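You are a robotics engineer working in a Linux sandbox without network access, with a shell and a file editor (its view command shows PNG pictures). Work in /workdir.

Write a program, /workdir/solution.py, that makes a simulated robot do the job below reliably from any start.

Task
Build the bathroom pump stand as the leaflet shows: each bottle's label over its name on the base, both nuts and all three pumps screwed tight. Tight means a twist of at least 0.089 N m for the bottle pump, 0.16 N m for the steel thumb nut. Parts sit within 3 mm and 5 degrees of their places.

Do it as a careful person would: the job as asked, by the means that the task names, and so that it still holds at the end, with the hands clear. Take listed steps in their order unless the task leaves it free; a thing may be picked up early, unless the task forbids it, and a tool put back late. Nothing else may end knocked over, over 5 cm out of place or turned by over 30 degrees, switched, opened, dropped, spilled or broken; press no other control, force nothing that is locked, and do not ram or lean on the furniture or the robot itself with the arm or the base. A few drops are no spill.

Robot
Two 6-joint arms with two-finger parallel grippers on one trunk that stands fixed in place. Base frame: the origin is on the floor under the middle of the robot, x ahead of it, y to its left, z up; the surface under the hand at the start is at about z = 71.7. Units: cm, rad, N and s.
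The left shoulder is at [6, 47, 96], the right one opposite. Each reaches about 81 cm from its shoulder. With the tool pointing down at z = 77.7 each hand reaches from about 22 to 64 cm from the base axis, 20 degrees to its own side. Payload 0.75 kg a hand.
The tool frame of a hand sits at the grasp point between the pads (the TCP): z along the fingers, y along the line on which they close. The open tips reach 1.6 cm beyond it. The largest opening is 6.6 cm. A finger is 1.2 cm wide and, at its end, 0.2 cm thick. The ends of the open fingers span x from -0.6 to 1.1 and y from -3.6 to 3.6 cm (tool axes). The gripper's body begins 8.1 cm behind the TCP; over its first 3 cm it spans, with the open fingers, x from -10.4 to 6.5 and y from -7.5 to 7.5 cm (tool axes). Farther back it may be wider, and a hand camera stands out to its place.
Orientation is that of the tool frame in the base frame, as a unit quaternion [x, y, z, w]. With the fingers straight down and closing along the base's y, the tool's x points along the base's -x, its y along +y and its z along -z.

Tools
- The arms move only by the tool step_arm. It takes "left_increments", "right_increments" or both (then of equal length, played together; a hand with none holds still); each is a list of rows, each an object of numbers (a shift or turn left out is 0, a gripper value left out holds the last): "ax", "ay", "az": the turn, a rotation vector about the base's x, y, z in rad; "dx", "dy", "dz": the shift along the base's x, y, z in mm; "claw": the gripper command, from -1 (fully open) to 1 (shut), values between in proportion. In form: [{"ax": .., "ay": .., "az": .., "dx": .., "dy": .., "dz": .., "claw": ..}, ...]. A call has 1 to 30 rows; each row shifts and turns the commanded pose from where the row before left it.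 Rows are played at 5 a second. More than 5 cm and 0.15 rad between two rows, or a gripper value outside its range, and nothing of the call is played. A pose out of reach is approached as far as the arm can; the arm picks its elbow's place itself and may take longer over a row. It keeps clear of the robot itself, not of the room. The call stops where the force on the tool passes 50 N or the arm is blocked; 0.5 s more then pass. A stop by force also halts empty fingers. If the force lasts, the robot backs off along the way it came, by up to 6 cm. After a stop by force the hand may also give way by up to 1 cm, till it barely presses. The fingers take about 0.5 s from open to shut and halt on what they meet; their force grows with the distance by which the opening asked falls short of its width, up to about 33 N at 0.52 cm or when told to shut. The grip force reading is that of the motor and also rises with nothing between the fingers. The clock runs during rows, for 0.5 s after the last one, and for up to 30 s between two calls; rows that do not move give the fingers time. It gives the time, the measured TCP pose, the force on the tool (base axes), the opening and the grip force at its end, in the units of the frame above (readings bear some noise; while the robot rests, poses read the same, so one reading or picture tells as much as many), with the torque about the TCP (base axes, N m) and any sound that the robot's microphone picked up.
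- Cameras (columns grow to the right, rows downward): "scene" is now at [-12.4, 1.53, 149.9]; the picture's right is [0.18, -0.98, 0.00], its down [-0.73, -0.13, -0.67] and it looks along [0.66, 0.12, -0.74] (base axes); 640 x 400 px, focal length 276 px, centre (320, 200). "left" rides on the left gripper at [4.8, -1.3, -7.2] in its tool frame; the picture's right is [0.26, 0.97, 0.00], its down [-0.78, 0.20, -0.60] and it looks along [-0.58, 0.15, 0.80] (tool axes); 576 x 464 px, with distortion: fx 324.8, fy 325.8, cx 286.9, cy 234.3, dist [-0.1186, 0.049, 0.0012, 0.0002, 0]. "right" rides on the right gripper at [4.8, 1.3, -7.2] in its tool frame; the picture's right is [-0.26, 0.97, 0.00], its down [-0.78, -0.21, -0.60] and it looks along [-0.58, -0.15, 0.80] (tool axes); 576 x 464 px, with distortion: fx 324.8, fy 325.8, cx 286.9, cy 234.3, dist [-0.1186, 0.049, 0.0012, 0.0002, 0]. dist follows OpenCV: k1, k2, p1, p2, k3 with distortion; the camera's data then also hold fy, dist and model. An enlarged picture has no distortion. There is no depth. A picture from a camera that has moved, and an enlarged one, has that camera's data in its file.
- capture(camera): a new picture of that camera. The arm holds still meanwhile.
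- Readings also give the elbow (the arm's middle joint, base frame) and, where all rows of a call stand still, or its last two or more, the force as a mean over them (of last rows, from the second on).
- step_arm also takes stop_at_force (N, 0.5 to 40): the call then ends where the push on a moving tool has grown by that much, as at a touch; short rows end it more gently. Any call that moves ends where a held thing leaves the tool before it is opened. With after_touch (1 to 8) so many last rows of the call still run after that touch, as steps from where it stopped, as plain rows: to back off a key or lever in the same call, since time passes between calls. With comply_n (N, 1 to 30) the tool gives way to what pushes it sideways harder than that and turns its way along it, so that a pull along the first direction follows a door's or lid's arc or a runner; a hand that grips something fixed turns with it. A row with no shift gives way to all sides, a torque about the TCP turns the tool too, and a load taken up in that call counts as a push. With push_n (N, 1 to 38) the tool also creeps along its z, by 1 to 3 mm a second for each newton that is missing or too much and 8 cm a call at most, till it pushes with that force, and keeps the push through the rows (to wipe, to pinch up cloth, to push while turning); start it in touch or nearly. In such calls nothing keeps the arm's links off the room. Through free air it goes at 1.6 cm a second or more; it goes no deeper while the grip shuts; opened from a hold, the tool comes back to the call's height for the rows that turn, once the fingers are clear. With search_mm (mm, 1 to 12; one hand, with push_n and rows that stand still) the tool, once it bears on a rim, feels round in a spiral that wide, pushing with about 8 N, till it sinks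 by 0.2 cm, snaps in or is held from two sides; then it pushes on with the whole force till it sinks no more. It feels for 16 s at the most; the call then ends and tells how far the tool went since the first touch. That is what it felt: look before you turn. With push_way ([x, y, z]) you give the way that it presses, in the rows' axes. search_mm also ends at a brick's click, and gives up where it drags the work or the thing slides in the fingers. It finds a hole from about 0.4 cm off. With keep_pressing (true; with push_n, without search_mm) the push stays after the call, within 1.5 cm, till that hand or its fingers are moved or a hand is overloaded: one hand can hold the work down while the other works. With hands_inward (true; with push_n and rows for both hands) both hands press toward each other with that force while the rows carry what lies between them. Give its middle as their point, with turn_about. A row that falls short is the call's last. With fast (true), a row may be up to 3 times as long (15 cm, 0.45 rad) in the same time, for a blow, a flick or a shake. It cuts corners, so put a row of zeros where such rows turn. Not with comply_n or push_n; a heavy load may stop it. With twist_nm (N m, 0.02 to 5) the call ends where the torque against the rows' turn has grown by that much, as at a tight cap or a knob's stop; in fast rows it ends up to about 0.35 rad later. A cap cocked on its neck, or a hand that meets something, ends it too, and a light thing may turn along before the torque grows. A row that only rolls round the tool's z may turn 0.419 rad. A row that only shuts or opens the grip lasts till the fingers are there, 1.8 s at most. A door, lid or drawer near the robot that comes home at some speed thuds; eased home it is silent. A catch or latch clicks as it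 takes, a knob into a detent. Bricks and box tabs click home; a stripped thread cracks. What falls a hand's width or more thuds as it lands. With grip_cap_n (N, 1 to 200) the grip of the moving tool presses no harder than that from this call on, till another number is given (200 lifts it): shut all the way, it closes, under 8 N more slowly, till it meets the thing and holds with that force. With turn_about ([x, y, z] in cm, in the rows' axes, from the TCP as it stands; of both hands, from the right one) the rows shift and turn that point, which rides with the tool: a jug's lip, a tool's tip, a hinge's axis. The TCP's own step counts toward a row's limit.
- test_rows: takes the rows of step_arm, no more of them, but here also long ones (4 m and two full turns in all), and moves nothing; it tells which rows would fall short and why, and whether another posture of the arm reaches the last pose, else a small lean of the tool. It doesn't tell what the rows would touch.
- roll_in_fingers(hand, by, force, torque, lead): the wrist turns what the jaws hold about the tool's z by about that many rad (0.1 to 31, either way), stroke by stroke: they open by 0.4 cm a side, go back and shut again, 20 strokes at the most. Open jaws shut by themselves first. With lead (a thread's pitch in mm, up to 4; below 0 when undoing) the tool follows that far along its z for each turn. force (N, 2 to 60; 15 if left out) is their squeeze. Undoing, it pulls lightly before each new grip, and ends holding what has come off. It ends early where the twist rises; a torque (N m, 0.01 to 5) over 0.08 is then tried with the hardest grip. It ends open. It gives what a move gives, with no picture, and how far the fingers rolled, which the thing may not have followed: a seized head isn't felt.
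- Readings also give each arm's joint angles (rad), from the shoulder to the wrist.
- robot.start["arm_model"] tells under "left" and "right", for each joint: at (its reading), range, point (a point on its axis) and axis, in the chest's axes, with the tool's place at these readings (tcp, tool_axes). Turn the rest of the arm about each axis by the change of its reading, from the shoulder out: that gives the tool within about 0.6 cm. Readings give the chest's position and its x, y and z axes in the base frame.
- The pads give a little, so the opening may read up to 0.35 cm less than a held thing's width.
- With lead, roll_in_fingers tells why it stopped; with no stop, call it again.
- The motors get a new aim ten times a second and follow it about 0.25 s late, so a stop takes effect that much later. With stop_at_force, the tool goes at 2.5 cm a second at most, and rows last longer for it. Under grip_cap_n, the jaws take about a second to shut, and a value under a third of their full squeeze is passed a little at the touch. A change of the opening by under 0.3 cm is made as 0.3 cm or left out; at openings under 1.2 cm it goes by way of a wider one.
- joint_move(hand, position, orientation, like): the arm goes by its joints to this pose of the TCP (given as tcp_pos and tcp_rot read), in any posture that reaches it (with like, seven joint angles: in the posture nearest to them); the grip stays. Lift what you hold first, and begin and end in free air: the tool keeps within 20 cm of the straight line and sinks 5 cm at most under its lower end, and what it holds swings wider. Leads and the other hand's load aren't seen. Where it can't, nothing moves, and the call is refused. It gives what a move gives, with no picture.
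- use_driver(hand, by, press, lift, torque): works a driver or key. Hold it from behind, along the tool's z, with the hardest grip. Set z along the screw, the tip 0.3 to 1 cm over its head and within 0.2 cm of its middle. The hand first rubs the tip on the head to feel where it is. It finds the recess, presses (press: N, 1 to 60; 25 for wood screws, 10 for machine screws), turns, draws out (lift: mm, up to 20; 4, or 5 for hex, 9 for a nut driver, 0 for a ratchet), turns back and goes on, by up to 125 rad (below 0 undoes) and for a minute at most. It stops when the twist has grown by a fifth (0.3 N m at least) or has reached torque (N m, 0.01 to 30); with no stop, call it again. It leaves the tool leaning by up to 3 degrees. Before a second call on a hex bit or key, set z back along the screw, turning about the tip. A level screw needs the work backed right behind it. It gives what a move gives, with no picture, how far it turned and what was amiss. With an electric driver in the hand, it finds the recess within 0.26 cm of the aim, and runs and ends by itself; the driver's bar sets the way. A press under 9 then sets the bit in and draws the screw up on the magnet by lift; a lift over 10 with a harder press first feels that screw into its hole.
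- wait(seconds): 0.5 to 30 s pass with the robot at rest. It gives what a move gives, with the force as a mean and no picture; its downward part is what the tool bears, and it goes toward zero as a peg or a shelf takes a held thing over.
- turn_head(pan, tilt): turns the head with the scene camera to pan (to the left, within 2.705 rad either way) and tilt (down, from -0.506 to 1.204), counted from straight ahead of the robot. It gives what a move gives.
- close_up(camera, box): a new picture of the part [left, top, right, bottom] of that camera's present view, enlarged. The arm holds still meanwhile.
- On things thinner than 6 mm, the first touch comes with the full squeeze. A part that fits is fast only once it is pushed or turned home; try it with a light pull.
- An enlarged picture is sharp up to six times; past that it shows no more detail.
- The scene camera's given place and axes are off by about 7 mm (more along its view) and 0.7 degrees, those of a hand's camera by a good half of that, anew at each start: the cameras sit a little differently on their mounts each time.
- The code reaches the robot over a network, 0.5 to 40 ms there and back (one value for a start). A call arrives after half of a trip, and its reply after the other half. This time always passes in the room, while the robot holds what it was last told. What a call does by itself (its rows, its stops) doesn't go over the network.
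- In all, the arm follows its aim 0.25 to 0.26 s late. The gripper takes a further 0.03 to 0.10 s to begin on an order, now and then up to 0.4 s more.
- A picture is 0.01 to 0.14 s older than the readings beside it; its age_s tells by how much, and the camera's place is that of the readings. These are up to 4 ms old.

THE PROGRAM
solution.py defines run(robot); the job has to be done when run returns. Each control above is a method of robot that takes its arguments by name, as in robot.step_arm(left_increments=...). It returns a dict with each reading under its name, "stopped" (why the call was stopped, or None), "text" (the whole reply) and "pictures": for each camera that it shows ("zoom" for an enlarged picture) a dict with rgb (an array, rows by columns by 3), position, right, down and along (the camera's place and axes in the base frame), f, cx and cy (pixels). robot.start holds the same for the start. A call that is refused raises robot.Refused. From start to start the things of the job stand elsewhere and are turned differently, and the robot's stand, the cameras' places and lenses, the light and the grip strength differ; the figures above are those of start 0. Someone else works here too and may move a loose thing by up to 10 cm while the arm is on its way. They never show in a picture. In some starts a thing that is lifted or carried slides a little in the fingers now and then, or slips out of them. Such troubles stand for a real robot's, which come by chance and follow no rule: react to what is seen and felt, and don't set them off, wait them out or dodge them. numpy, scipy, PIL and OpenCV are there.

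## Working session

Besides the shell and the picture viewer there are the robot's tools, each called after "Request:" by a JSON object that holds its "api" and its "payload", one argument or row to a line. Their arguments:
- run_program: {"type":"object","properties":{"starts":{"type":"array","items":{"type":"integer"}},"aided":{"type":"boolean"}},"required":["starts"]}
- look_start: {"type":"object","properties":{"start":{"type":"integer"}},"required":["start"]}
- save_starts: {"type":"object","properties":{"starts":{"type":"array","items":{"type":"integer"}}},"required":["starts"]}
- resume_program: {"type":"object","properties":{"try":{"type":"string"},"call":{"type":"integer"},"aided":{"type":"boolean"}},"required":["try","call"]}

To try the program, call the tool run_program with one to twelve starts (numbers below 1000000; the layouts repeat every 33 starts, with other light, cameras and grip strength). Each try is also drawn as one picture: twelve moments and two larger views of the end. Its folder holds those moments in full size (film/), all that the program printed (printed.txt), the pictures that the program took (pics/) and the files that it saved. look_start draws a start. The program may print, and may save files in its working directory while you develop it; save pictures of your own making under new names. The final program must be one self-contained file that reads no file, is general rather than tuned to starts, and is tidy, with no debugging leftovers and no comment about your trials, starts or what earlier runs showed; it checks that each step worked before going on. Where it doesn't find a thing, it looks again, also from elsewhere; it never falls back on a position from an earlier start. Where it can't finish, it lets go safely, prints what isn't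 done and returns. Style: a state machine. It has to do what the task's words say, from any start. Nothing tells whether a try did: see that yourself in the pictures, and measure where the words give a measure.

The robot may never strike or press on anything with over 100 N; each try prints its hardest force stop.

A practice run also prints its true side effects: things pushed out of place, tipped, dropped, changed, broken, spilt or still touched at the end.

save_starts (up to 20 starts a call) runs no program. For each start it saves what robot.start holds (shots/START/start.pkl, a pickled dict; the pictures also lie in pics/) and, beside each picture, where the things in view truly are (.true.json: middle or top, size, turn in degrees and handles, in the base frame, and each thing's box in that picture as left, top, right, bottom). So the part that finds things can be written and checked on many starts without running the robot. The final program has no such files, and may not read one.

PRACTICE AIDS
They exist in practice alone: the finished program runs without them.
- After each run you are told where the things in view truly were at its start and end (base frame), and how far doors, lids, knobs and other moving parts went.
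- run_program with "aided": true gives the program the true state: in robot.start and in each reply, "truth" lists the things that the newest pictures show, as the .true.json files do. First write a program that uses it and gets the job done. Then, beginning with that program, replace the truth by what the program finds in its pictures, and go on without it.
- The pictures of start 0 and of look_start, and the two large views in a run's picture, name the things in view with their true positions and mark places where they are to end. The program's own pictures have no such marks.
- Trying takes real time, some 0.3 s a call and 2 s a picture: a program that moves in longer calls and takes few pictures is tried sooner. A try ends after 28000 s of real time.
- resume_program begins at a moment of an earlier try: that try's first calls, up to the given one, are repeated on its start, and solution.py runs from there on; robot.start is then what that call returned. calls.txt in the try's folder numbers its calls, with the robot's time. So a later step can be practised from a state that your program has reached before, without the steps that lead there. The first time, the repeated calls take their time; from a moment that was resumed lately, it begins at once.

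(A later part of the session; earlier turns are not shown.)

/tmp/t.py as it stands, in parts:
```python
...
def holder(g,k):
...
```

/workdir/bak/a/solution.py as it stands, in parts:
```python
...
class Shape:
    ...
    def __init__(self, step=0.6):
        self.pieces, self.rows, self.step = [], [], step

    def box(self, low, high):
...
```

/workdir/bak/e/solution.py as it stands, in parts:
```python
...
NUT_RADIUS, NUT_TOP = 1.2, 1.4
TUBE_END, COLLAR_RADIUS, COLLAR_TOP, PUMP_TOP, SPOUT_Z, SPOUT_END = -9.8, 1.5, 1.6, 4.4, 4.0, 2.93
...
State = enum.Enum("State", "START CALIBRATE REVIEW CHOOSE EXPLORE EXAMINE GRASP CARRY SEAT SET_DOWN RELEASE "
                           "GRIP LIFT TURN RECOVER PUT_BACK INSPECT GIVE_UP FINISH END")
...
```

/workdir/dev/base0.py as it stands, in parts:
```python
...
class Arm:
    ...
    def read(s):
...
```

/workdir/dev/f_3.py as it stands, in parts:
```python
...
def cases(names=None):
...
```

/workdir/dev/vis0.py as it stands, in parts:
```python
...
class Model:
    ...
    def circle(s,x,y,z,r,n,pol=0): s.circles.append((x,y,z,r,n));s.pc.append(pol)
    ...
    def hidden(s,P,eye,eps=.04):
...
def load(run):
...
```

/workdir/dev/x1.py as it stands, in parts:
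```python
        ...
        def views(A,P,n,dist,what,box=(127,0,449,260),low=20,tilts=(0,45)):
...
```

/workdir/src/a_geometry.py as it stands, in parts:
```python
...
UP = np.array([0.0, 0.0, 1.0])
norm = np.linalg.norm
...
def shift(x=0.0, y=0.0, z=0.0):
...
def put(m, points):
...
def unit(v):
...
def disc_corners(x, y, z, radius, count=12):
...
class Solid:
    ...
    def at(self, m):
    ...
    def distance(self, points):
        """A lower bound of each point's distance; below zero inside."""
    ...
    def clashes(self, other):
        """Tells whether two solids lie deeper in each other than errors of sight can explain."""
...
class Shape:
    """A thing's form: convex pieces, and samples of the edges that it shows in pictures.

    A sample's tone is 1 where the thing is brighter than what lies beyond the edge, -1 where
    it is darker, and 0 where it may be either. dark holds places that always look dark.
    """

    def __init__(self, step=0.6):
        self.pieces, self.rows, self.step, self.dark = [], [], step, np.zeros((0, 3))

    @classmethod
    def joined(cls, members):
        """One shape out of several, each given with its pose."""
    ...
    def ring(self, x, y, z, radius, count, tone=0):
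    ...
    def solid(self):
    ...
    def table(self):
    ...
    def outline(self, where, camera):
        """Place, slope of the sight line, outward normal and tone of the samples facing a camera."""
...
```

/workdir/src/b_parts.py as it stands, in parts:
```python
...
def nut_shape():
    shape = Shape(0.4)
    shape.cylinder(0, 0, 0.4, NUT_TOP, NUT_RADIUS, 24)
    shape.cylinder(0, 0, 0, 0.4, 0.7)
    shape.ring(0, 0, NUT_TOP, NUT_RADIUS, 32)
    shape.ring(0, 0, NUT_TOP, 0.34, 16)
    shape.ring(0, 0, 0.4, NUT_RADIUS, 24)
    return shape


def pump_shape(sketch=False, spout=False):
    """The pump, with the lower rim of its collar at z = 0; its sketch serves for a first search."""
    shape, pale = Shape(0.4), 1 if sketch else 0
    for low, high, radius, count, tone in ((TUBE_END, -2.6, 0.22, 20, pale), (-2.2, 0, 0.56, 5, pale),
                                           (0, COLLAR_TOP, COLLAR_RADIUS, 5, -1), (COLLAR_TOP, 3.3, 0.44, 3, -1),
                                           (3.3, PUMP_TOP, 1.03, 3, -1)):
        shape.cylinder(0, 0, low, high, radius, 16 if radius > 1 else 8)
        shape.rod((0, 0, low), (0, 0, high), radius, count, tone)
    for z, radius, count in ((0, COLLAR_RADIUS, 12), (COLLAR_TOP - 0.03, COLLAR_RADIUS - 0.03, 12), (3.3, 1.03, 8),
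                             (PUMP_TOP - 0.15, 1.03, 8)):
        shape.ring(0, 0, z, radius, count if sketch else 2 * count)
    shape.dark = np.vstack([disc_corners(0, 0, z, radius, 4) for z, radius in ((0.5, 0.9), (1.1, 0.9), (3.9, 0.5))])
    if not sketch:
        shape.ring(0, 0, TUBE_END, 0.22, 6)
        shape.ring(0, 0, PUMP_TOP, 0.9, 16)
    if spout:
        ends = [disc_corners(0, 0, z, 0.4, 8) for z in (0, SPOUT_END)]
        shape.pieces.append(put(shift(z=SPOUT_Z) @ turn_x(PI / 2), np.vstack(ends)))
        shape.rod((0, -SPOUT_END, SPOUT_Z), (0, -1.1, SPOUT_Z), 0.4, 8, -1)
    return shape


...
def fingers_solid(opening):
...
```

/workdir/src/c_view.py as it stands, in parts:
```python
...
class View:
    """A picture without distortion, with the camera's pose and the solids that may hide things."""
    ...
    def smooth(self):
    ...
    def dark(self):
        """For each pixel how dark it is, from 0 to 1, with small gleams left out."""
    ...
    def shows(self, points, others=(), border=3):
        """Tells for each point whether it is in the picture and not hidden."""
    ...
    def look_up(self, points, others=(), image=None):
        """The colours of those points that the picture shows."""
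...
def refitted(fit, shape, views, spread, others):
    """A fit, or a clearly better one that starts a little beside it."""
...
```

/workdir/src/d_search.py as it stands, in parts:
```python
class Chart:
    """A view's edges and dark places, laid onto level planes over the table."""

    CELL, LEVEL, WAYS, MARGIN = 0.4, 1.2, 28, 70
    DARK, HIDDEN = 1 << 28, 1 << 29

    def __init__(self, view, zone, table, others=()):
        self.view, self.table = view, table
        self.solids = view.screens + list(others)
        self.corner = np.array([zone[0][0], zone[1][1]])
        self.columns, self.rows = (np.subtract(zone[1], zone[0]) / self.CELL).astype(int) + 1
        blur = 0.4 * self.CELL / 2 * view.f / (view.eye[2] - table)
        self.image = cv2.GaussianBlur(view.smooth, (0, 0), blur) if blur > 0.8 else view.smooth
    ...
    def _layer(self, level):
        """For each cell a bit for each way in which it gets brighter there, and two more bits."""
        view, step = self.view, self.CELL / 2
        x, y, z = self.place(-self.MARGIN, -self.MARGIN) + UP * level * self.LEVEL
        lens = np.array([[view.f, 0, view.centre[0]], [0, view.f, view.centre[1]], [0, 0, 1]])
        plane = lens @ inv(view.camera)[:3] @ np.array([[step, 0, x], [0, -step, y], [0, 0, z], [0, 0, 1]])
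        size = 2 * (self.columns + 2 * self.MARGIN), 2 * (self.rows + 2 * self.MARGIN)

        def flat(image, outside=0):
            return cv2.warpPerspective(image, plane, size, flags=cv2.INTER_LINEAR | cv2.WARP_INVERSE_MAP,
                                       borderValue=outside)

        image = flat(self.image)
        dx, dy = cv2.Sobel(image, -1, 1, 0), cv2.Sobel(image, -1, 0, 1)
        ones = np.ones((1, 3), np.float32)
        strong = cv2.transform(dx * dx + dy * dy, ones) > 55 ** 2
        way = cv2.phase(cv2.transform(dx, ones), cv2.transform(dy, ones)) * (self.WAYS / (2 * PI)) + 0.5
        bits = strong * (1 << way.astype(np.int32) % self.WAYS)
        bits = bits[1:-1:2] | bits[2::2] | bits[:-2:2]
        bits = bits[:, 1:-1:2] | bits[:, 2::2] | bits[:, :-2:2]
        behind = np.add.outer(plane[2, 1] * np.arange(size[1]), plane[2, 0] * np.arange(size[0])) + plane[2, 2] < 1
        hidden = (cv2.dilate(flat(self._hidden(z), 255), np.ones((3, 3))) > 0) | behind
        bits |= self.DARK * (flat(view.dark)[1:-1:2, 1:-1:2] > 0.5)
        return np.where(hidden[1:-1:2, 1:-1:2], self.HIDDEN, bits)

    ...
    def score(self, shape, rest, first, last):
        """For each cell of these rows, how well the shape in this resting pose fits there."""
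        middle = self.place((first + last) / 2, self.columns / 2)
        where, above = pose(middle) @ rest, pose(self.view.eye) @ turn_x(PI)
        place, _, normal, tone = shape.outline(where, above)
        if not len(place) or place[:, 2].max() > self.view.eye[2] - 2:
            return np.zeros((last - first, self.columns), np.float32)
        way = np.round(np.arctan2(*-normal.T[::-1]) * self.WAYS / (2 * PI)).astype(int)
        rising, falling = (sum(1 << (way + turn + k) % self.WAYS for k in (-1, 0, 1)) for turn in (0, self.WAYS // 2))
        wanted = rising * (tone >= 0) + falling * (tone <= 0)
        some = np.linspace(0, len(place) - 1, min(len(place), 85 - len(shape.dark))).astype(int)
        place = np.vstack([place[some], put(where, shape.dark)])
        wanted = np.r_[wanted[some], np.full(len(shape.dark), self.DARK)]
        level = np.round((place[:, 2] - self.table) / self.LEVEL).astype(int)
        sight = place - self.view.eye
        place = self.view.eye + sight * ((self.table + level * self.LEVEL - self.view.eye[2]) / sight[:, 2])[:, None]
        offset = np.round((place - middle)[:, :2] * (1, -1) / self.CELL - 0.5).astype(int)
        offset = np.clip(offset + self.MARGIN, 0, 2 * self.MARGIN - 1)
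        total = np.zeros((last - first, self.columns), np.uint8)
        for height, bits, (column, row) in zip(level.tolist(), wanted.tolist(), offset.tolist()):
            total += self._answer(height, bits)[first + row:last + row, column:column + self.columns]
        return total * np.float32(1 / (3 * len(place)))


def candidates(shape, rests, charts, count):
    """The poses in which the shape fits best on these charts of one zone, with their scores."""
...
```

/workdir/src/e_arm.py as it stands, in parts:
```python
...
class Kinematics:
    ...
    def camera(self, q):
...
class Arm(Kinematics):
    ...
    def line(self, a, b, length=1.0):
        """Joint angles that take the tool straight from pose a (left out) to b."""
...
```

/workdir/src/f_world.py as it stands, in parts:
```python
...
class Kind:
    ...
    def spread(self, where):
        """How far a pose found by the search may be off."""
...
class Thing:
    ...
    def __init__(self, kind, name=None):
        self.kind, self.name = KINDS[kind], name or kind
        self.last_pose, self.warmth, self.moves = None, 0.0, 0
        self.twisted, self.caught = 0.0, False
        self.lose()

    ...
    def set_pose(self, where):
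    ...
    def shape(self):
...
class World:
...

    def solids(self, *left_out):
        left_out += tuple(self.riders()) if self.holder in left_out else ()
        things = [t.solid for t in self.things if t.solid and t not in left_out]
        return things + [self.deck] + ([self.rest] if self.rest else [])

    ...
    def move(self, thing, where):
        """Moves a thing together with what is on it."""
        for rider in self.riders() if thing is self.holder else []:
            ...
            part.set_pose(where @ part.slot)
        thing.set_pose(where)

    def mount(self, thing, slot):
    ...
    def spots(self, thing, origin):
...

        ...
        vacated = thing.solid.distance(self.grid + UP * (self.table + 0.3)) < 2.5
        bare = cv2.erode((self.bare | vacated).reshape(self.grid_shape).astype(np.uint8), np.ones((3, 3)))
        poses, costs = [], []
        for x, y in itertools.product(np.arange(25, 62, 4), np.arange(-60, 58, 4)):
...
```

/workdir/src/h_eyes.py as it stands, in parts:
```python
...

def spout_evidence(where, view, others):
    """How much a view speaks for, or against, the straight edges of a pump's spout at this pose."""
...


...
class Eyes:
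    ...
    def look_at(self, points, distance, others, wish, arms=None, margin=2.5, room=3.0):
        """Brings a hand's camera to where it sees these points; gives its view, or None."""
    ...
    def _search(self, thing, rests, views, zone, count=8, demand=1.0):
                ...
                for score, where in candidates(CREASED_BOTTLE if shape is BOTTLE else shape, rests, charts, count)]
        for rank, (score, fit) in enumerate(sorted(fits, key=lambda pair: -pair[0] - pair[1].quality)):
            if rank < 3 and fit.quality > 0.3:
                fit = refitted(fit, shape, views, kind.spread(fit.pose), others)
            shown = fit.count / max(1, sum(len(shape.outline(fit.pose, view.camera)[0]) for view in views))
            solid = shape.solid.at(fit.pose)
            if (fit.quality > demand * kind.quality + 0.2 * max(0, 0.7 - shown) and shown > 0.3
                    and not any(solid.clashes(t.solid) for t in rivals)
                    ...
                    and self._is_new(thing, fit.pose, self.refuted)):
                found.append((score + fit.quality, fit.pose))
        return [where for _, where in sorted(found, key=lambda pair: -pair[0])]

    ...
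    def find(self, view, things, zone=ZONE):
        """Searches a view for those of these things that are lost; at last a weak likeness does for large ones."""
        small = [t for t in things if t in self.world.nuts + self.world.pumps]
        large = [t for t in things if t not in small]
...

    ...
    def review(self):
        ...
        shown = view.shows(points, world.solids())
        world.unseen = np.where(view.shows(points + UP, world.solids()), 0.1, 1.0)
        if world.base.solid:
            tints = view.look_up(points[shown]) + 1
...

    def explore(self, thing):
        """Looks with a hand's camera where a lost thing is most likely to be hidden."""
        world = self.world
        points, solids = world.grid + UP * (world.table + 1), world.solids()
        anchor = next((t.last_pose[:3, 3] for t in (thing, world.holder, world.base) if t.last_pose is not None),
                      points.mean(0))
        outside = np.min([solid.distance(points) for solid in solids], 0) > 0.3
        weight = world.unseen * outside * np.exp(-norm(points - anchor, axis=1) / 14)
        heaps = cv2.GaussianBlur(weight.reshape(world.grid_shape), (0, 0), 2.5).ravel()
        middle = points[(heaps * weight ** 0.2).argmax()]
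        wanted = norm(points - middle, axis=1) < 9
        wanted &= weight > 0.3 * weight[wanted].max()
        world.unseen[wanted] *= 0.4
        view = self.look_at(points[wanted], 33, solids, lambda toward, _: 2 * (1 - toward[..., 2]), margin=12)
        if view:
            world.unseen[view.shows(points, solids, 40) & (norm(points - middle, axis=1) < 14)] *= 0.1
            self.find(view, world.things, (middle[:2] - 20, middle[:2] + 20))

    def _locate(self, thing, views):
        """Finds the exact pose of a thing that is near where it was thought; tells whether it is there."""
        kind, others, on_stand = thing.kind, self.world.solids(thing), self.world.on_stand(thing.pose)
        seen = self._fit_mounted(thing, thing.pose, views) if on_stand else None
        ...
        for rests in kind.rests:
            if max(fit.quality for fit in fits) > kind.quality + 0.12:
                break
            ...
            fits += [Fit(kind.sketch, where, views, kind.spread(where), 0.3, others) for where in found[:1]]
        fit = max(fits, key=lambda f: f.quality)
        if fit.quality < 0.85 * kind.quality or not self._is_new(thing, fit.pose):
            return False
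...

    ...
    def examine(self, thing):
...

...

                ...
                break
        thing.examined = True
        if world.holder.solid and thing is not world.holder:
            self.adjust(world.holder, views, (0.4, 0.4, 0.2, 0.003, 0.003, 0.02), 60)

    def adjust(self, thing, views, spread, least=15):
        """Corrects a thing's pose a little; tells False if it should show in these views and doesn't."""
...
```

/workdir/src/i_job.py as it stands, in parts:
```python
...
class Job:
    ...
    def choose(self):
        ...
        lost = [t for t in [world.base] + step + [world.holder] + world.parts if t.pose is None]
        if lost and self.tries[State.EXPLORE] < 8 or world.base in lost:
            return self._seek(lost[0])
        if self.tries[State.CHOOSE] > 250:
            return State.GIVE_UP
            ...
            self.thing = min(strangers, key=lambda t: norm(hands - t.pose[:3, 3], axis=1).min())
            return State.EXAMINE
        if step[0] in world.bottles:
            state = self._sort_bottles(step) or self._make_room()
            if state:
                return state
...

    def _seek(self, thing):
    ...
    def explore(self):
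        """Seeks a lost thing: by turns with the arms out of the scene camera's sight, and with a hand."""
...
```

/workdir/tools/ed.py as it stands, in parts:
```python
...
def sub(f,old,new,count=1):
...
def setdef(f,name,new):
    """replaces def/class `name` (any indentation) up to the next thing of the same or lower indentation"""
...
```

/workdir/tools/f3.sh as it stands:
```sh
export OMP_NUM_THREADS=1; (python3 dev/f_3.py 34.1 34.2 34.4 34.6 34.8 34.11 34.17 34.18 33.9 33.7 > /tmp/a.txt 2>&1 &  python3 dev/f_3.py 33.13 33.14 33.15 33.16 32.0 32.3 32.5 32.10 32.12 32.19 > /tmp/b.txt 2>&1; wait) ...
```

```bash
cd /workdir && cat > dev/f_4.py <<'E'
# candidate statistics on cached scene and hand views -> /tmp/cand_N.pkl
exec(open('/workdir/dev/f_3.py').read())
HV={d[0]:d for d in pickle.load(open('/workdir/dev/hands.pkl','rb'))}
def handviews(r,kinds=('EXPLORE','EXAMINE')):
    for n,state,f,p,cam,fr,tool,op in HV[r][2]:
        if state in kinds: yield n,View(dict(p,rgb=cv2.imread(f)[...,::-1].copy()),cam,[fingers_solid(round(op,1)).at(tool)])
def zone_of(v,W,h=20):
    d=v.camera[:3,:3]@np.r_[(v.size/2-v.centre)/v.f,1];m=v.eye+d*(W.table+1-v.eye[2])/d[2];return (m[:2]-h,m[:2]+h)
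def pumpfeat(v,M,others):
    across=unit(np.cross(M[:3,2],v.eye-M[:3,3]))
    def dk(L):
        P=np.array([put(M,(0,0,z))+a*across for z,a in L]);x=v.look_up(P+1.0*unit(v.eye-P),others,v.dark);return np.mean(x) if len(x) else np.nan,len(x)/len(P)
    return dk([(z,a) for z in (.35,.8,1.25) for a in (-1.15,-.6,0,.6,1.15)])+dk([(z,a) for z in (3.65,4.0) for a in (-.65,0,.65)])+dk([(z,0) for z in (-1.5,-2,-4,-6,-8)])
def nutfeat(v,M,others):
    top=v.look_up(put(M,np.vstack([disc_corners(0,0,NUT_TOP,r,12) for r in (.6,.9)])),others);hole=v.look_up(put(M,disc_corners(0,0,NUT_TOP,.1,4)),others)
    if len(top)<4: return (np.nan,)*5
    L=np.log(top.sum(1)+30);m=np.median(L);out=v.look_up(put(M,disc_corners(0,0,NUT_TOP,1.5,12)),others)
    return np.mean(abs(L-m)<.12),(np.log(hole.sum(1)+30).mean()-m if len(hole) else np.nan),m-np.log(3*np.percentile(v.smooth[::4,::4].mean(2),50)+30),np.median(np.ptp(top,axis=1)/(top.max(1)+10)),np.mean(abs(np.log(out.sum(1)+30)-m)>.12) if len(out) else np.nan
if sys.argv[0].endswith('f_4.py'):
  R=[];SK=pump_shape(sketch=True);SK.table[SK.table[:,10]>0,10]=0
  for r,job,v0,T in cases(sys.argv[2:]):
    W=job.world;others=W.solids()
    for n,v in [(0,v0)]+list(handviews(r))[::1]:
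        zone=ZONE if n==0 else zone_of(v,W,14);ch=Chart(v,zone,W.table,others)
        for k,sh,ft in (('nut',NUT,nutfeat),('pump',SK,pumpfeat)):
            K=KINDS[k]
            for rank,(sc,g) in enumerate(candidates(sh,K.rests[0],[ch],10 if n==0 else 3)):
                f=Fit(sh,g,[v],K.spread(g),.5,others)
                if f.quality>.25: f=refitted(f,sh,[v],K.spread(g),others)
                shown=f.count/max(1,len(sh.outline(f.pose,v.camera)[0]))
                if f.quality>.4 and shown>.3:
                    d=min(norm(put(f.pose,_TN[k][1]) -x) for x in T[k]);cl=any(sh.solid.at(f.pose).clashes(o) for o in others)
                    R.append((r,n,k,rank,sc,f.quality,shown,d,cl,ft(v,f.pose,others),f.pose))
                FITS.clear()
  pickle.dump(R,open(f'/tmp/cand_{sys.argv[1]}.pkl','wb'))
E
export OMP_NUM_THREADS=1; time (python3 dev/f_4.py 0 34.1 34.2 34.4 34.6 34.8 34.11 34.17 34.18 33.9 33.7 &  python3 dev/f_4.py 1 33.13 33.14 33.15 33.16 32.0 32.3 32.5 32.10 32.12 32.19 ; wait)
cat > /tmp/t5.py <<'E'
import pickle,numpy as np,cv2
R=sum([pickle.load(open(f'/tmp/cand_{k}.pkl','rb')) for k in (0,1)],[])
def plot(P,xr,title):
    im=np.full((300,330,3),255,np.uint8)
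    for x,q,d,cl in P:
        if np.isnan(x): x=xr[0]
        col=(0,160,0) if d<1.5 else (255,150,0) if d<4 else (0,0,255)
        cv2.circle(im,(int(15+300*(np.clip(x,*xr)-xr[0])/(xr[1]-xr[0])+np.random.randn()*1.5),int(290-(q-.4)/.6*270)),2,col,1 if cl else -1)
    for q in (.5,.6,.7,.8,.9): y=int(290-(q-.4)/.6*270);cv2.line(im,(0,y),(330,y),(200,200,200),1)
    cv2.putText(im,f'{title} {xr}',(2,12),0,.45,(0,0,0),1);cv2.rectangle(im,(0,0),(329,299),0);return im
rows=[]
for k,F in (('pump',[(0,(0,1),'collar'),(2,(0,1),'head'),(4,(0,1),'tube'),(1,(0,1),'collar shown')]),('nut',[(0,(0,1),'plain'),(1,(-1.5,1),'hole'),(2,(-1,1),'bright'),(4,(0,1),'out')])):
    for sc in (1,0):
        rows.append(np.hstack([plot([(x[9][i],x[5],x[7],x[8]) for x in R if x[2]==k and (x[1]==0)==sc],xr,f'{k} {"scene" if sc else "hand"} {t}') for i,xr,t in F]))
cv2.imwrite('/workdir/v/a.png',np.vstack(rows))
E
python3 /tmp/t5.py
```

```text
real	2m29.420s
user	4m43.133s
sys	0m1.134s
```

View /workdir/v/a.png

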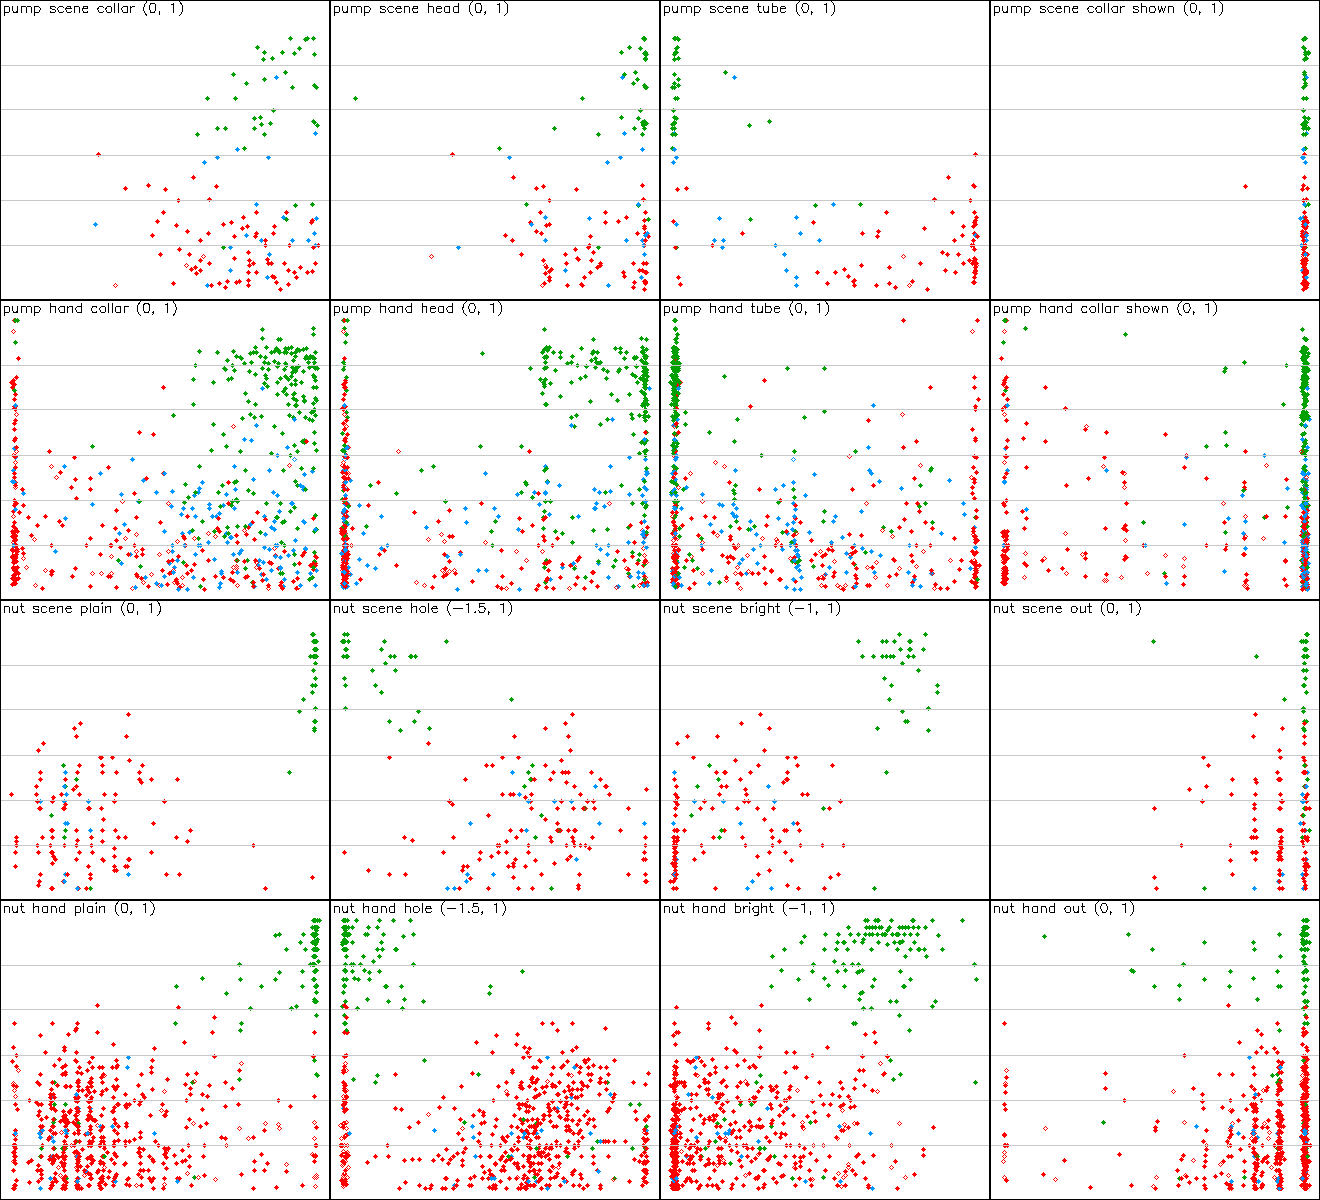

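```bash
cd /workdir && cat > /tmp/t6.py <<'E'
import pickle,numpy as np,cv2
R=sum([pickle.load(open(f'/tmp/cand_{k}.pkl','rb')) for k in (0,1)],[])
nz=lambda x,d=0: d if np.isnan(x) else x
def mp(x):
    c,cs,h,hs,t,ts=x[9];dark=(nz(c)*cs*15+nz(h)*hs*6)/max(cs*15+hs*6,14)
    return x[5]-.2*max(0,.7-x[6])-.5*max(0,.7-dark)-.3*nz(t,.3)
def mn(x):
    p,h,b,s,o=x[9];return x[5]-.2*max(0,.7-x[6])+.3*(nz(p)-1)+.2*(np.clip(-nz(h,-.3)/.8,0,1)-1)
for k,m in (('pump',mp),('nut',mn)):
    for sc in (1,0):
        X=[x for x in R if x[2]==k and (x[1]==0)==sc and not x[8]]
        for name,f in (('old',lambda x:x[5]-.2*max(0,.7-x[6])),('new',m)):
            print(k,sc,name,' '.join(f'{th}:{sum(f(x)>th for x in X if x[7]<1.5)}/{sum(f(x)>th for x in X if 1.5<=x[7]<4)}/{sum(f(x)>th for x in X if x[7]>=4)}' for th in (.4,.45,.5,.54,.58,.62,.66,.7,.74,.8)))
        print('   worst',[(x[0],x[1],round(float(m(x)),2),round(float(x[7]),1)) for x in sorted((x for x in X if x[7]>=4),key=lambda x:-m(x))[:6]])
E
python3 /tmp/t6.py
```

```text
pump 1 old 0.4:39/21/75 0.45:39/18/49 0.5:38/15/30 0.54:38/10/20 0.58:37/7/8 0.62:35/6/6 0.66:35/6/1 0.7:35/3/1 0.74:34/2/0 0.8:21/1/0
pump 1 new 0.4:39/13/9 0.45:37/9/5 0.5:35/7/1 0.54:35/6/1 0.58:35/6/0 0.62:35/6/0 0.66:35/6/0 0.7:33/3/0 0.74:31/2/0 0.8:20/1/0
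   worst [('34.18', 0, 0.56, 12.4), ('34.4', 0, 0.5, 6.4), ('32.3', 0, 0.49, 9.3), ('32.0', 0, 0.48, 9.9), ('32.3', 0, 0.46, 9.2), ('34.6', 0, 0.43, 5.6)]
pump 0 old 0.4:232/134/203 0.45:224/104/135 0.5:213/76/85 0.54:200/62/64 0.58:194/47/47 0.62:180/26/39 0.66:171/14/28 0.7:164/7/21 0.74:153/4/17 0.8:132/1/9
pump 0 new 0.4:209/54/17 0.45:194/41/7 0.5:188/32/4 0.54:176/22/1 0.58:175/16/1 0.62:163/10/0 0.66:157/8/0 0.7:153/5/0 0.74:142/3/0 0.8:124/1/0
   worst [('33.15', 80, 0.59, 33.5), ('32.19', 61, 0.53, 23.4), ('33.15', 78, 0.53, 31.5), ('33.16', 139, 0.5, 32.6), ('33.15', 72, 0.49, 43.4), ('32.3', 92, 0.46, 9.6)]
nut 1 old 0.4:43/16/121 0.45:42/11/103 0.5:42/10/72 0.54:40/9/52 0.58:39/6/49 0.62:38/2/29 0.66:36/1/19 0.7:34/0/7 0.74:34/0/5 0.8:29/0/0
nut 1 new 0.4:35/0/4 0.45:34/0/1 0.5:34/0/0 0.54:34/0/0 0.58:34/0/0 0.62:34/0/0 0.66:33/0/0 0.7:33/0/0 0.74:33/0/0 0.8:28/0/0
   worst [('32.5', 0, 0.48, 20.6), ('33.7', 0, 0.45, 17.9), ('34.4', 0, 0.41, 16.7), ('33.14', 0, 0.4, 4.9), ('32.3', 0, 0.38, 4.1), ('32.5', 0, 0.37, 21.7)]
nut 0 old 0.4:141/29/481 0.45:139/21/378 0.5:132/19/264 0.54:131/8/208 0.58:127/6/137 0.62:125/2/92 0.66:120/2/46 0.7:119/0/19 0.74:119/0/6 0.8:115/0/0
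nut 0 new 0.4:124/0/12 0.45:124/0/7 0.5:124/0/4 0.54:123/0/1 0.58:121/0/0 0.62:120/0/0 0.66:118/0/0 0.7:114/0/0 0.74:112/0/0 0.8:106/0/0
   worst [('34.6', 67, 0.56, 16.2), ('32.5', 75, 0.52, 5.5), ('33.16', 139, 0.51, 41.2), ('34.18', 94, 0.5, 57.3), ('34.18', 82, 0.49, 52.5), ('33.15', 121, 0.49, 48.6)]
```

```bash
cd /workdir && sh tools/bak.sh f && cat > /tmp/e1.py <<'E'
exec(open('/workdir/tools/ed.py').read())
sub('b','''    shape, pale = Shape(0.4), 1 if sketch else 0
    for low, high, radius, count, tone in ((TUBE_END, -2.6, 0.22, 20, pale), (-2.2, 0, 0.56, 5, pale),''','''    shape = Shape(0.4)
    for low, high, radius, count, tone in ((TUBE_END, -2.6, 0.22, 20, 0), (-2.2, 0, 0.56, 5, 0),''')
sub('h','''def spout_evidence(where''','''def pump_likeness(where, view, others):
    """A pump's collar and head are dark, and its tube isn't."""
    def darkness(places, least):
        points = np.array([put(where, (0, 0, z)) + aside * across for z, aside in places])
        seen = view.look_up(points + unit(view.eye - points), others, view.dark)
        return np.sum(seen) / max(len(seen), least)

    across = unit(np.cross(where[:3, 2], view.eye - where[:3, 3]))
    collar = list(itertools.product((0.35, 0.8, 1.25), (-1.15, -0.6, 0, 0.6, 1.15)))
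    head, tube = list(itertools.product((3.65, 4.0), (-0.65, 0, 0.65))), [(z, 0) for z in (-1.5, -2, -4, -6, -8)]
    return 0.5 * min(0, darkness(collar + head, 14) - 0.7) - 0.3 * darkness(tube, 1)


def nut_likeness(where, view, others):
    """A nut's top is plain, with a darker hole."""
    top, hole = (np.log(np.reshape(view.look_up(put(where, points), others), (-1, 3)).sum(1) + 30) for points in
                 (np.vstack([disc_corners(0, 0, NUT_TOP, r) for r in (0.6, 0.9)]), disc_corners(0, 0, NUT_TOP, 0.1, 4)))
    if len(top) < 4:
        return -0.25
    depth = np.median(top) - hole.mean() if len(hole) else 0.3
    return 0.3 * np.mean(np.abs(top - np.median(top)) < 0.12) + 0.25 * np.clip(depth, 0, 0.8) - 0.34


def merit(kind, fit, views, others):
    """A fit's quality, with what the shades of a small part add to it or take from it."""
    likeness = {"pump": pump_likeness, "nut": nut_likeness}.get(kind.name)
    return fit.quality + (max(likeness(fit.pose, view, others) for view in views) if likeness else 0)


def spout_evidence(where''')
sub('h','''        for rank, (score, fit) in enumerate(sorted(fits, key=lambda pair: -pair[0] - pair[1].quality)):
            if rank < 3 and fit.quality > 0.3:
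                fit = refitted(fit, shape, views, kind.spread(fit.pose), others)
            shown = fit.count / max(1, sum(len(shape.outline(fit.pose, view.camera)[0]) for view in views))
            solid = shape.solid.at(fit.pose)
            if (fit.quality > demand''','''        for rank, (score, fit) in enumerate(sorted(fits, key=lambda pair: -pair[0] - pair[1].quality)):
            if (rank < 3 or thing in world.nuts) and fit.quality > 0.2:
                fit = refitted(fit, shape, views, kind.spread(fit.pose), others)
            shown = fit.count / max(1, sum(len(shape.outline(fit.pose, view.camera)[0]) for view in views))
            solid, worth = shape.solid.at(fit.pose), merit(kind, fit, views, others)
            if (worth > demand''')
sub('h','found.append((score + fit.quality, fit.pose))','found.append((score + worth, fit.pose))')
sub('h','''        small = [t for t in things if t in self.world.nuts + self.world.pumps]''','''        small = [t for t in self.world.pumps + self.world.nuts if t in things]''')
sub('h','''            if max(fit.quality for fit in fits) > kind.quality + 0.12:''','''            if max(min(fit.quality, merit(kind, fit, views, others)) for fit in fits) > max(kind.quality + 0.12, 0.75):''')
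sub('h','''        fit = max(fits, key=lambda f: f.quality)
        if fit.quality < 0.85 * kind.quality or''','''        fit = max(fits, key=lambda f: merit(kind, f, views, others))
        if merit(kind, fit, views, others) < 0.85 * kind.quality or''')
sub('h','''        world.unseen = np.where(view.shows(points + UP, world.solids()), 0.1, 1.0)
''','''        world.unseen = np.where(world.shrunk(view.shows(points + UP, world.solids())).ravel(), 0.05, 1.0)
''')
setdef('h','explore','''    def explore(self, thing):
        """Looks with a hand's camera where a lost thing is most likely to be hidden."""
        world = self.world
        points, solids = world.grid + UP * (world.table + 1), world.solids()
        outside = np.min([solid.distance(points) for solid in solids], 0) > 0.3
        in_reach = np.min([norm(points - arm.shoulder, axis=1) for arm in self.rig.arms], 0) < 76
        weight = world.unseen * thing.unexplored * outside * in_reach
        anchor = world.holder.last_pose if thing.last_pose is None and thing in world.pumps else thing.last_pose
        if anchor is not None:
            weight *= 0.1 + np.exp(-norm(points - anchor[:3, 3], axis=1) / 12)
        heaps = cv2.GaussianBlur(weight.reshape(world.grid_shape), (0, 0), 2.5).ravel()
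        middle = points[(heaps * weight ** 0.2).argmax()]
        apart = norm(points - middle, axis=1)
        wanted = (apart < 9) & (weight > 0.3 * weight[apart < 9].max())
        thing.unexplored = thing.unexplored * np.where(wanted, 0.4, 1)
        view = self.look_at(points[wanted], 33, solids, lambda toward, _: 2 * (1 - toward[..., 2]), margin=12)
        if view:
            self.find(view, world.things, (middle[:2] - 20, middle[:2] + 20))
            for lost in [t for t in world.things if t.pose is None]:
                lost.unexplored = lost.unexplored * np.where(view.shows(points, solids, 40) & (apart < 16), 0.15, 1)
''')
sub('h','''        thing.examined = True
        if world.holder.solid and thing is not world.holder:
            self.adjust(world.holder, views, (0.4, 0.4, 0.2, 0.003, 0.003, 0.02), 60)
''','''        thing.examined, thing.unexplored = True, 1.0
        if world.holder.solid and thing is not world.holder:
            self.adjust(world.holder, views, (0.4, 0.4, 0.2, 0.003, 0.003, 0.02), 60)
        for view in views[:2]:
            self.find(view, world.nuts + world.pumps, (thing.solid.low[:2] - 6, thing.solid.high[:2] + 6))
''')
sub('f','''        self.last_pose, self.warmth, self.moves = None, 0.0, 0
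''','''        self.last_pose, self.unexplored, self.warmth, self.moves = None, 1.0, 0.0, 0
''')
sub('f','''        bare = cv2.erode((self.bare | vacated).reshape(self.grid_shape).astype(np.uint8), np.ones((3, 3)))
''','''        bare = self.shrunk(self.bare | vacated)
''')
sub('f','''    def solids(self, *left_out):''','''    def shrunk(self, marks):
        """Marks on the grid as a table, without those at the rim of a marked area."""
        return cv2.erode(marks.reshape(self.grid_shape).astype(np.uint8), np.ones((3, 3)))

    def solids(self, *left_out):''')
sub('h','''        thing.set_pose(where)
        if thing is self.world.base:''','''        sunk = self.world.table - 0.1 - thing.kind.sketch.solid.at(where).low[2]
        thing.set_pose(shift(z=max(sunk, 0)) @ where if thing in self.world.nuts + self.world.pumps else where)
        if thing is self.world.base:''')
sub('i','''        if lost and self.tries[State.EXPLORE] < 8 or world.base in lost:
            return self._seek(lost[0])
''','''        curious = lost and self.tries[State.EXPLORE] < 8
        if world.base in lost or curious and lost[0] not in world.nuts + world.pumps:
            return self._seek(lost[0])
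''')
sub('i','''            return State.EXAMINE
        if step[0] in world.bottles:''','''            return State.EXAMINE
        if curious:
            return self._seek(lost[self.tries[State.EXPLORE] % len(lost)])
        if step[0] in world.bottles:''')
E
python3 /tmp/e1.py && grep -n "def disc_corners" -A3 src/a_geometry.py && time sh tools/f3.sh
```

```text
118:def disc_corners(x, y, z, radius, count=12):
119-    angle = np.arange(count) * 2 * PI / count
120-    return np.c_[x + radius * np.cos(angle), y + radius * np.sin(angle), np.full(count, z)]
121-
34.1 6s MISS nut [29.6, -20.6, 71.7]
34.2 5s MISS pump [38.9, -17.8, 73.2]; MISS pump [49.1, -52.3, 73.2]
34.4 7s MISS pump [37.7, -3.3, 73.0]
34.6 3s 
34.8 7s MISS pump [52.0, -49.7, 74.1]
34.11 6s MISS pump [70.1, -34.0, 74.2]; MISS pump [49.5, -12.7, 74.0]
34.17 6s nut0.74; MISS pump [58.4, -26.3, 73.5]; MISS pump [47.8, 3.7, 72.7]
34.18 5s MISS nut [70.9, -28.4, 72.0]; MISS pump [62.3, -18.4, 73.6]; MISS pump [69.3, -20.9, 72.5]
33.9 6s nut0.75; MISS pump [58.2, -32.1, 72.8]
33.7 6s nut0.69; MISS pump [67.5, -22.4, 73.4]
33.13 6s nut0.79; MISS nut [22.6, 1.4, 73.1]; pump0.61; MISS pump [50.2, -17.5, 74.7]
33.14 7s nut0.77; MISS pump [39.7, -25.1, 74.0]; MISS pump [42.0, -18.0, 75.0]
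33.15 6s MISS pump [55.3, -24.9, 72.6]
33.16 5s MISS nut [61.2, -21.8, 73.0]; MISS pump [35.1, -11.9, 73.8]; MISS pump [60.1, -14.2, 73.8]
32.0 6s MISS pump [57.9, -25.5, 74.0]; MISS pump [56.2, -11.7, 73.1]
32.3 3s 
32.5 5s 
32.10 6s MISS pump [62.9, -34.6, 72.6]
32.12 6s MISS pump [32.6, -57.6, 73.2]
32.19 4s 
real	1m0.687s
user	1m53.858s
sys	0m1.054s
```

```bash
cd /workdir && cat > /tmp/e2.py <<'E'
exec(open('/workdir/tools/ed.py').read())
sub('a','''    it is darker, and 0 where it may be either. dark holds places that always look dark.''','''    it is darker, and 0 where it may be either. dark and pale hold places that always look so.''')
sub('a','''        self.pieces, self.rows, self.step, self.dark = [], [], step, np.zeros((0, 3))''','''        self.pieces, self.rows, self.step = [], [], step
        self.dark = self.pale = np.zeros((0, 3))''')
sub('b','''    if not sketch:
        shape.ring(0, 0, TUBE_END''','''    shape.pale = np.outer((-1, -1.5, -2, -3, -4, -5, -6, -7, -8, -9), UP)
    if not sketch:
        shape.ring(0, 0, TUBE_END''')
sub('d','DARK, HIDDEN = 1 << 28, 1 << 29','DARK, PALE, HIDDEN = 1 << 28, 1 << 29, 1 << 30')
sub('d','bits |= self.DARK * (flat(view.dark)[1:-1:2, 1:-1:2] > 0.5)','bits |= np.where(flat(view.dark)[1:-1:2, 1:-1:2] > 0.5, self.DARK, self.PALE)')
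sub('d','''        some = np.linspace(0, len(place) - 1, min(len(place), 85 - len(shape.dark))).astype(int)
        place = np.vstack([place[some], put(where, shape.dark)])
        wanted = np.r_[wanted[some], np.full(len(shape.dark), self.DARK)]''','''        shades = np.repeat([self.DARK, self.PALE], [len(shape.dark), len(shape.pale)])
        some = np.linspace(0, len(place) - 1, min(len(place), 85 - len(shades))).astype(int)
        place = np.vstack([place[some], put(where, shape.dark), put(where, shape.pale)])
        wanted = np.r_[wanted[some], shades]''')
E
python3 /tmp/e2.py; cat > /tmp/t7.py <<'E'
exec(open('/workdir/dev/f_3.py').read())
for r,job,v,T in cases(sys.argv[1:]):
    W=job.world;others=W.solids();ch=Chart(v,ZONE,W.table,others);K=KINDS['pump'];o=[]
    for sc,g in candidates(PUMP_SKETCH,K.rests[0],[ch],12):
        d=[norm(put(g,_TN['pump'][1])-x) for x in T['pump']]
        if min(d)<3.5:
            f=Fit(PUMP_SKETCH,g,[v],LOOSE,.5,others);f2=refitted(f,PUMP_SKETCH,[v],LOOSE,others);cl=any(PUMP_SKETCH.solid.at(f2.pose).clashes(x) for x in others)
            o.append(f'[{np.argmin(d)}:{sc:.2f} q{f.quality:.2f}>{f2.quality:.2f} m{merit(K,f2,[v],others):.2f}{"C"*cl}]')
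        else: o.append(f'{sc:.2f}')
    print(r,' '.join(o))
E
export OMP_NUM_THREADS=1; (python3 /tmp/t7.py 34.1 34.2 34.4 34.6 34.8 34.11 34.17 34.18 33.9 33.7 >/tmp/a.txt &  python3 /tmp/t7.py 33.13 33.14 33.15 33.16 32.0 32.3 32.5 32.10 32.12 32.19 >/tmp/b.txt; wait); cat /tmp/a.txt /tmp/b.txt
```

```text
34.1 [2:0.92 q0.76>0.76 m0.75] [1:0.86 q0.56>0.80 m0.80] [0:0.86 q0.45>0.76 m0.76] [1:0.81 q0.49>0.49 m0.37] [0:0.80 q0.30>0.40 m0.31] 0.80 0.79 0.79 0.79 0.79 0.78 0.78
34.2 [1:0.98 q0.94>0.94 m0.94] [0:0.86 q0.54>0.88 m0.88] [1:0.82 q0.43>0.43 m0.37] 0.82 [1:0.81 q0.31>0.48 m0.42] [1:0.80 q0.30>0.45 m0.37] 0.80 [2:0.79 q0.51>0.57 m0.57] 0.78 0.78 0.78 0.78
34.4 [0:0.93 q0.80>0.80 m0.80] [1:0.89 q0.85>0.85 m0.85] [1:0.84 q0.44>0.85 m0.85] 0.83 0.82 [2:0.82 q0.53>0.63 m0.63] 0.81 0.81 0.79 0.79 0.79 0.79
34.6 0.87 [1:0.87 q0.75>0.75 m0.75] [2:0.84 q0.51>0.82 m0.81] [1:0.84 q0.52>0.52 m0.37] 0.82 [0:0.82 q0.47>0.63 m0.63] [1:0.81 q0.40>0.51 m0.39] [0:0.79 q0.43>0.52 m0.41] 0.79 0.78 0.78 [2:0.78 q0.51>0.62 m0.57]
34.8 [0:0.92 q0.54>0.93 m0.93] [2:0.86 q0.72>0.83 m0.83] [0:0.82 q0.60>0.60 m0.41] [2:0.81 q0.41>0.50 m0.47] 0.81 [0:0.79 q0.50>0.63 m0.53] 0.79 [2:0.78 q0.53>0.61 m0.54] 0.78 0.78 0.76 0.76
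34.11 [0:0.96 q0.92>0.92 m0.92] 0.80 [0:0.80 q0.36>0.36 m0.24] 0.80 0.79 0.79 [2:0.78 q0.96>0.96 m0.96] 0.78 0.78 0.78 0.78 0.77
34.17 [0:0.87 q0.59>0.59 m0.45] [0:0.87 q0.73>0.73 m0.71] [2:0.85 q0.56>0.56 m0.52] 0.84 0.81 0.81 0.80 0.80 0.80 0.79 0.79 [0:0.79 q0.44>0.44 m0.41]
34.18 [1:0.89 q0.82>0.82 m0.82] [1:0.84 q0.48>0.80 m0.80] 0.80 0.79 0.79 0.79 0.79 0.79 0.79 [1:0.79 q0.45>0.57 m0.49] [1:0.79 q0.44>0.52 m0.47] 0.78
33.9 [1:0.87 q0.32>0.32 m0.27] [1:0.86 q0.48>0.77 m0.77] [2:0.85 q0.88>0.88 m0.83] [1:0.82 q0.39>0.51 m0.42] [1:0.81 q0.41>0.50 m0.40] 0.80 [2:0.79 q0.24>0.30 m0.27] 0.78 0.77 0.77 0.76 0.76
33.7 [1:0.96 q0.96>0.96 m0.96] [2:0.92 q0.91>0.91 m0.91] [1:0.87 q0.71>0.71 m0.71] [2:0.85 q0.60>0.60 m0.60] [0:0.84 q0.56>0.56 m0.53] [1:0.82 q0.33>0.43 m0.33] 0.82 0.80 0.80 0.79 0.79 0.79
33.13 0.82 0.82 [1:0.81 q0.53>0.88 m0.84] [1:0.80 q0.46>0.46 m0.36] 0.79 0.79 [2:0.79 q0.69>0.69 m0.61] 0.78 0.78 [1:0.78 q0.59>0.69 m0.67] 0.78 0.78
33.14 [1:0.85 q0.64>0.70 m0.70] 0.81 0.80 0.80 0.79 0.79 [0:0.79 q0.49>0.49 m0.49] 0.78 0.78 0.78 0.78 [1:0.78 q0.35>0.35 m0.34]
33.15 [1:0.85 q0.85>0.85 m0.85] [0:0.84 q0.77>0.77 m0.69] 0.78 0.78 [1:0.78 q0.37>0.69 m0.64] 0.78 0.76 0.76 0.76 [1:0.76 q0.33>0.33 m0.19] 0.76 0.76
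33.16 [0:0.98 q0.95>0.95 m0.95] [1:0.87 q0.48>0.59 m0.51] [0:0.84 q0.39>0.39 m0.27] [1:0.81 q0.41>0.59 m0.41] [0:0.81 q0.69>0.69 m0.69] 0.80 [0:0.80 q0.27>0.37 m0.24] 0.79 0.79 0.78 0.76 0.76
32.0 [2:0.91 q0.69>0.79 m0.79] 0.82 0.81 [2:0.81 q0.49>0.49 m0.38] 0.80 0.79 0.78 0.78 0.77 0.77 0.76 0.76
32.3 [1:0.95 q0.94>0.94 m0.94] [0:0.89 q0.85>0.85 m0.85] [1:0.89 q0.55>0.69 m0.69] 0.88 [2:0.88 q0.56>0.91 m0.91] 0.86 [2:0.84 q0.45>0.59 m0.52] [0:0.82 q0.54>0.54 m0.47] [0:0.82 q0.56>0.56 m0.48] 0.82 0.81 0.80
32.5 [2:0.95 q0.93>0.93 m0.93] [0:0.89 q0.94>0.94 m0.94] [1:0.88 q0.41>0.59 m0.59] [1:0.85 q0.59>0.59 m0.43] 0.80 0.79 0.79 [2:0.79 q0.69>0.69 m0.60] 0.78 0.78 0.78 0.78
32.10 [1:0.95 q0.96>0.96 m0.96] [0:0.91 q0.86>0.86 m0.86] [1:0.86 q0.37>0.64 m0.63] [0:0.82 q0.43>0.50 m0.40] [1:0.80 q0.44>0.44 m0.37] [1:0.80 q0.38>0.47 m0.45] 0.79 0.79 [0:0.79 q0.53>0.53 m0.52] [1:0.79 q0.39>0.61 m0.55] 0.78 0.78
32.12 [0:0.89 q0.44>0.88 m0.88] [2:0.85 q0.35>0.41 m0.24] [2:0.85 q0.86>0.86 m0.78] [2:0.82 q0.65>0.65 m0.65] [0:0.81 q0.35>0.44 m0.42] [2:0.80 q0.49>0.49 m0.34] [0:0.79 q0.35>0.59 m0.45] 0.78 [2:0.77 q0.30>0.30 m0.22] [2:0.76 q0.60>0.60 m0.47] [2:0.76 q0.34>0.34 m0.08] 0.75
32.19 [2:0.94 q0.89>0.89 m0.89] [1:0.92 q0.46>0.76 m0.76] [0:0.92 q0.59>0.73 m0.73] [0:0.91 q0.96>0.96 m0.96] 0.84 [2:0.84 q0.55>0.55 m0.40] 0.82 0.81 0.81 [1:0.81 q0.48>0.48 m0.37] 0.79 0.79
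```

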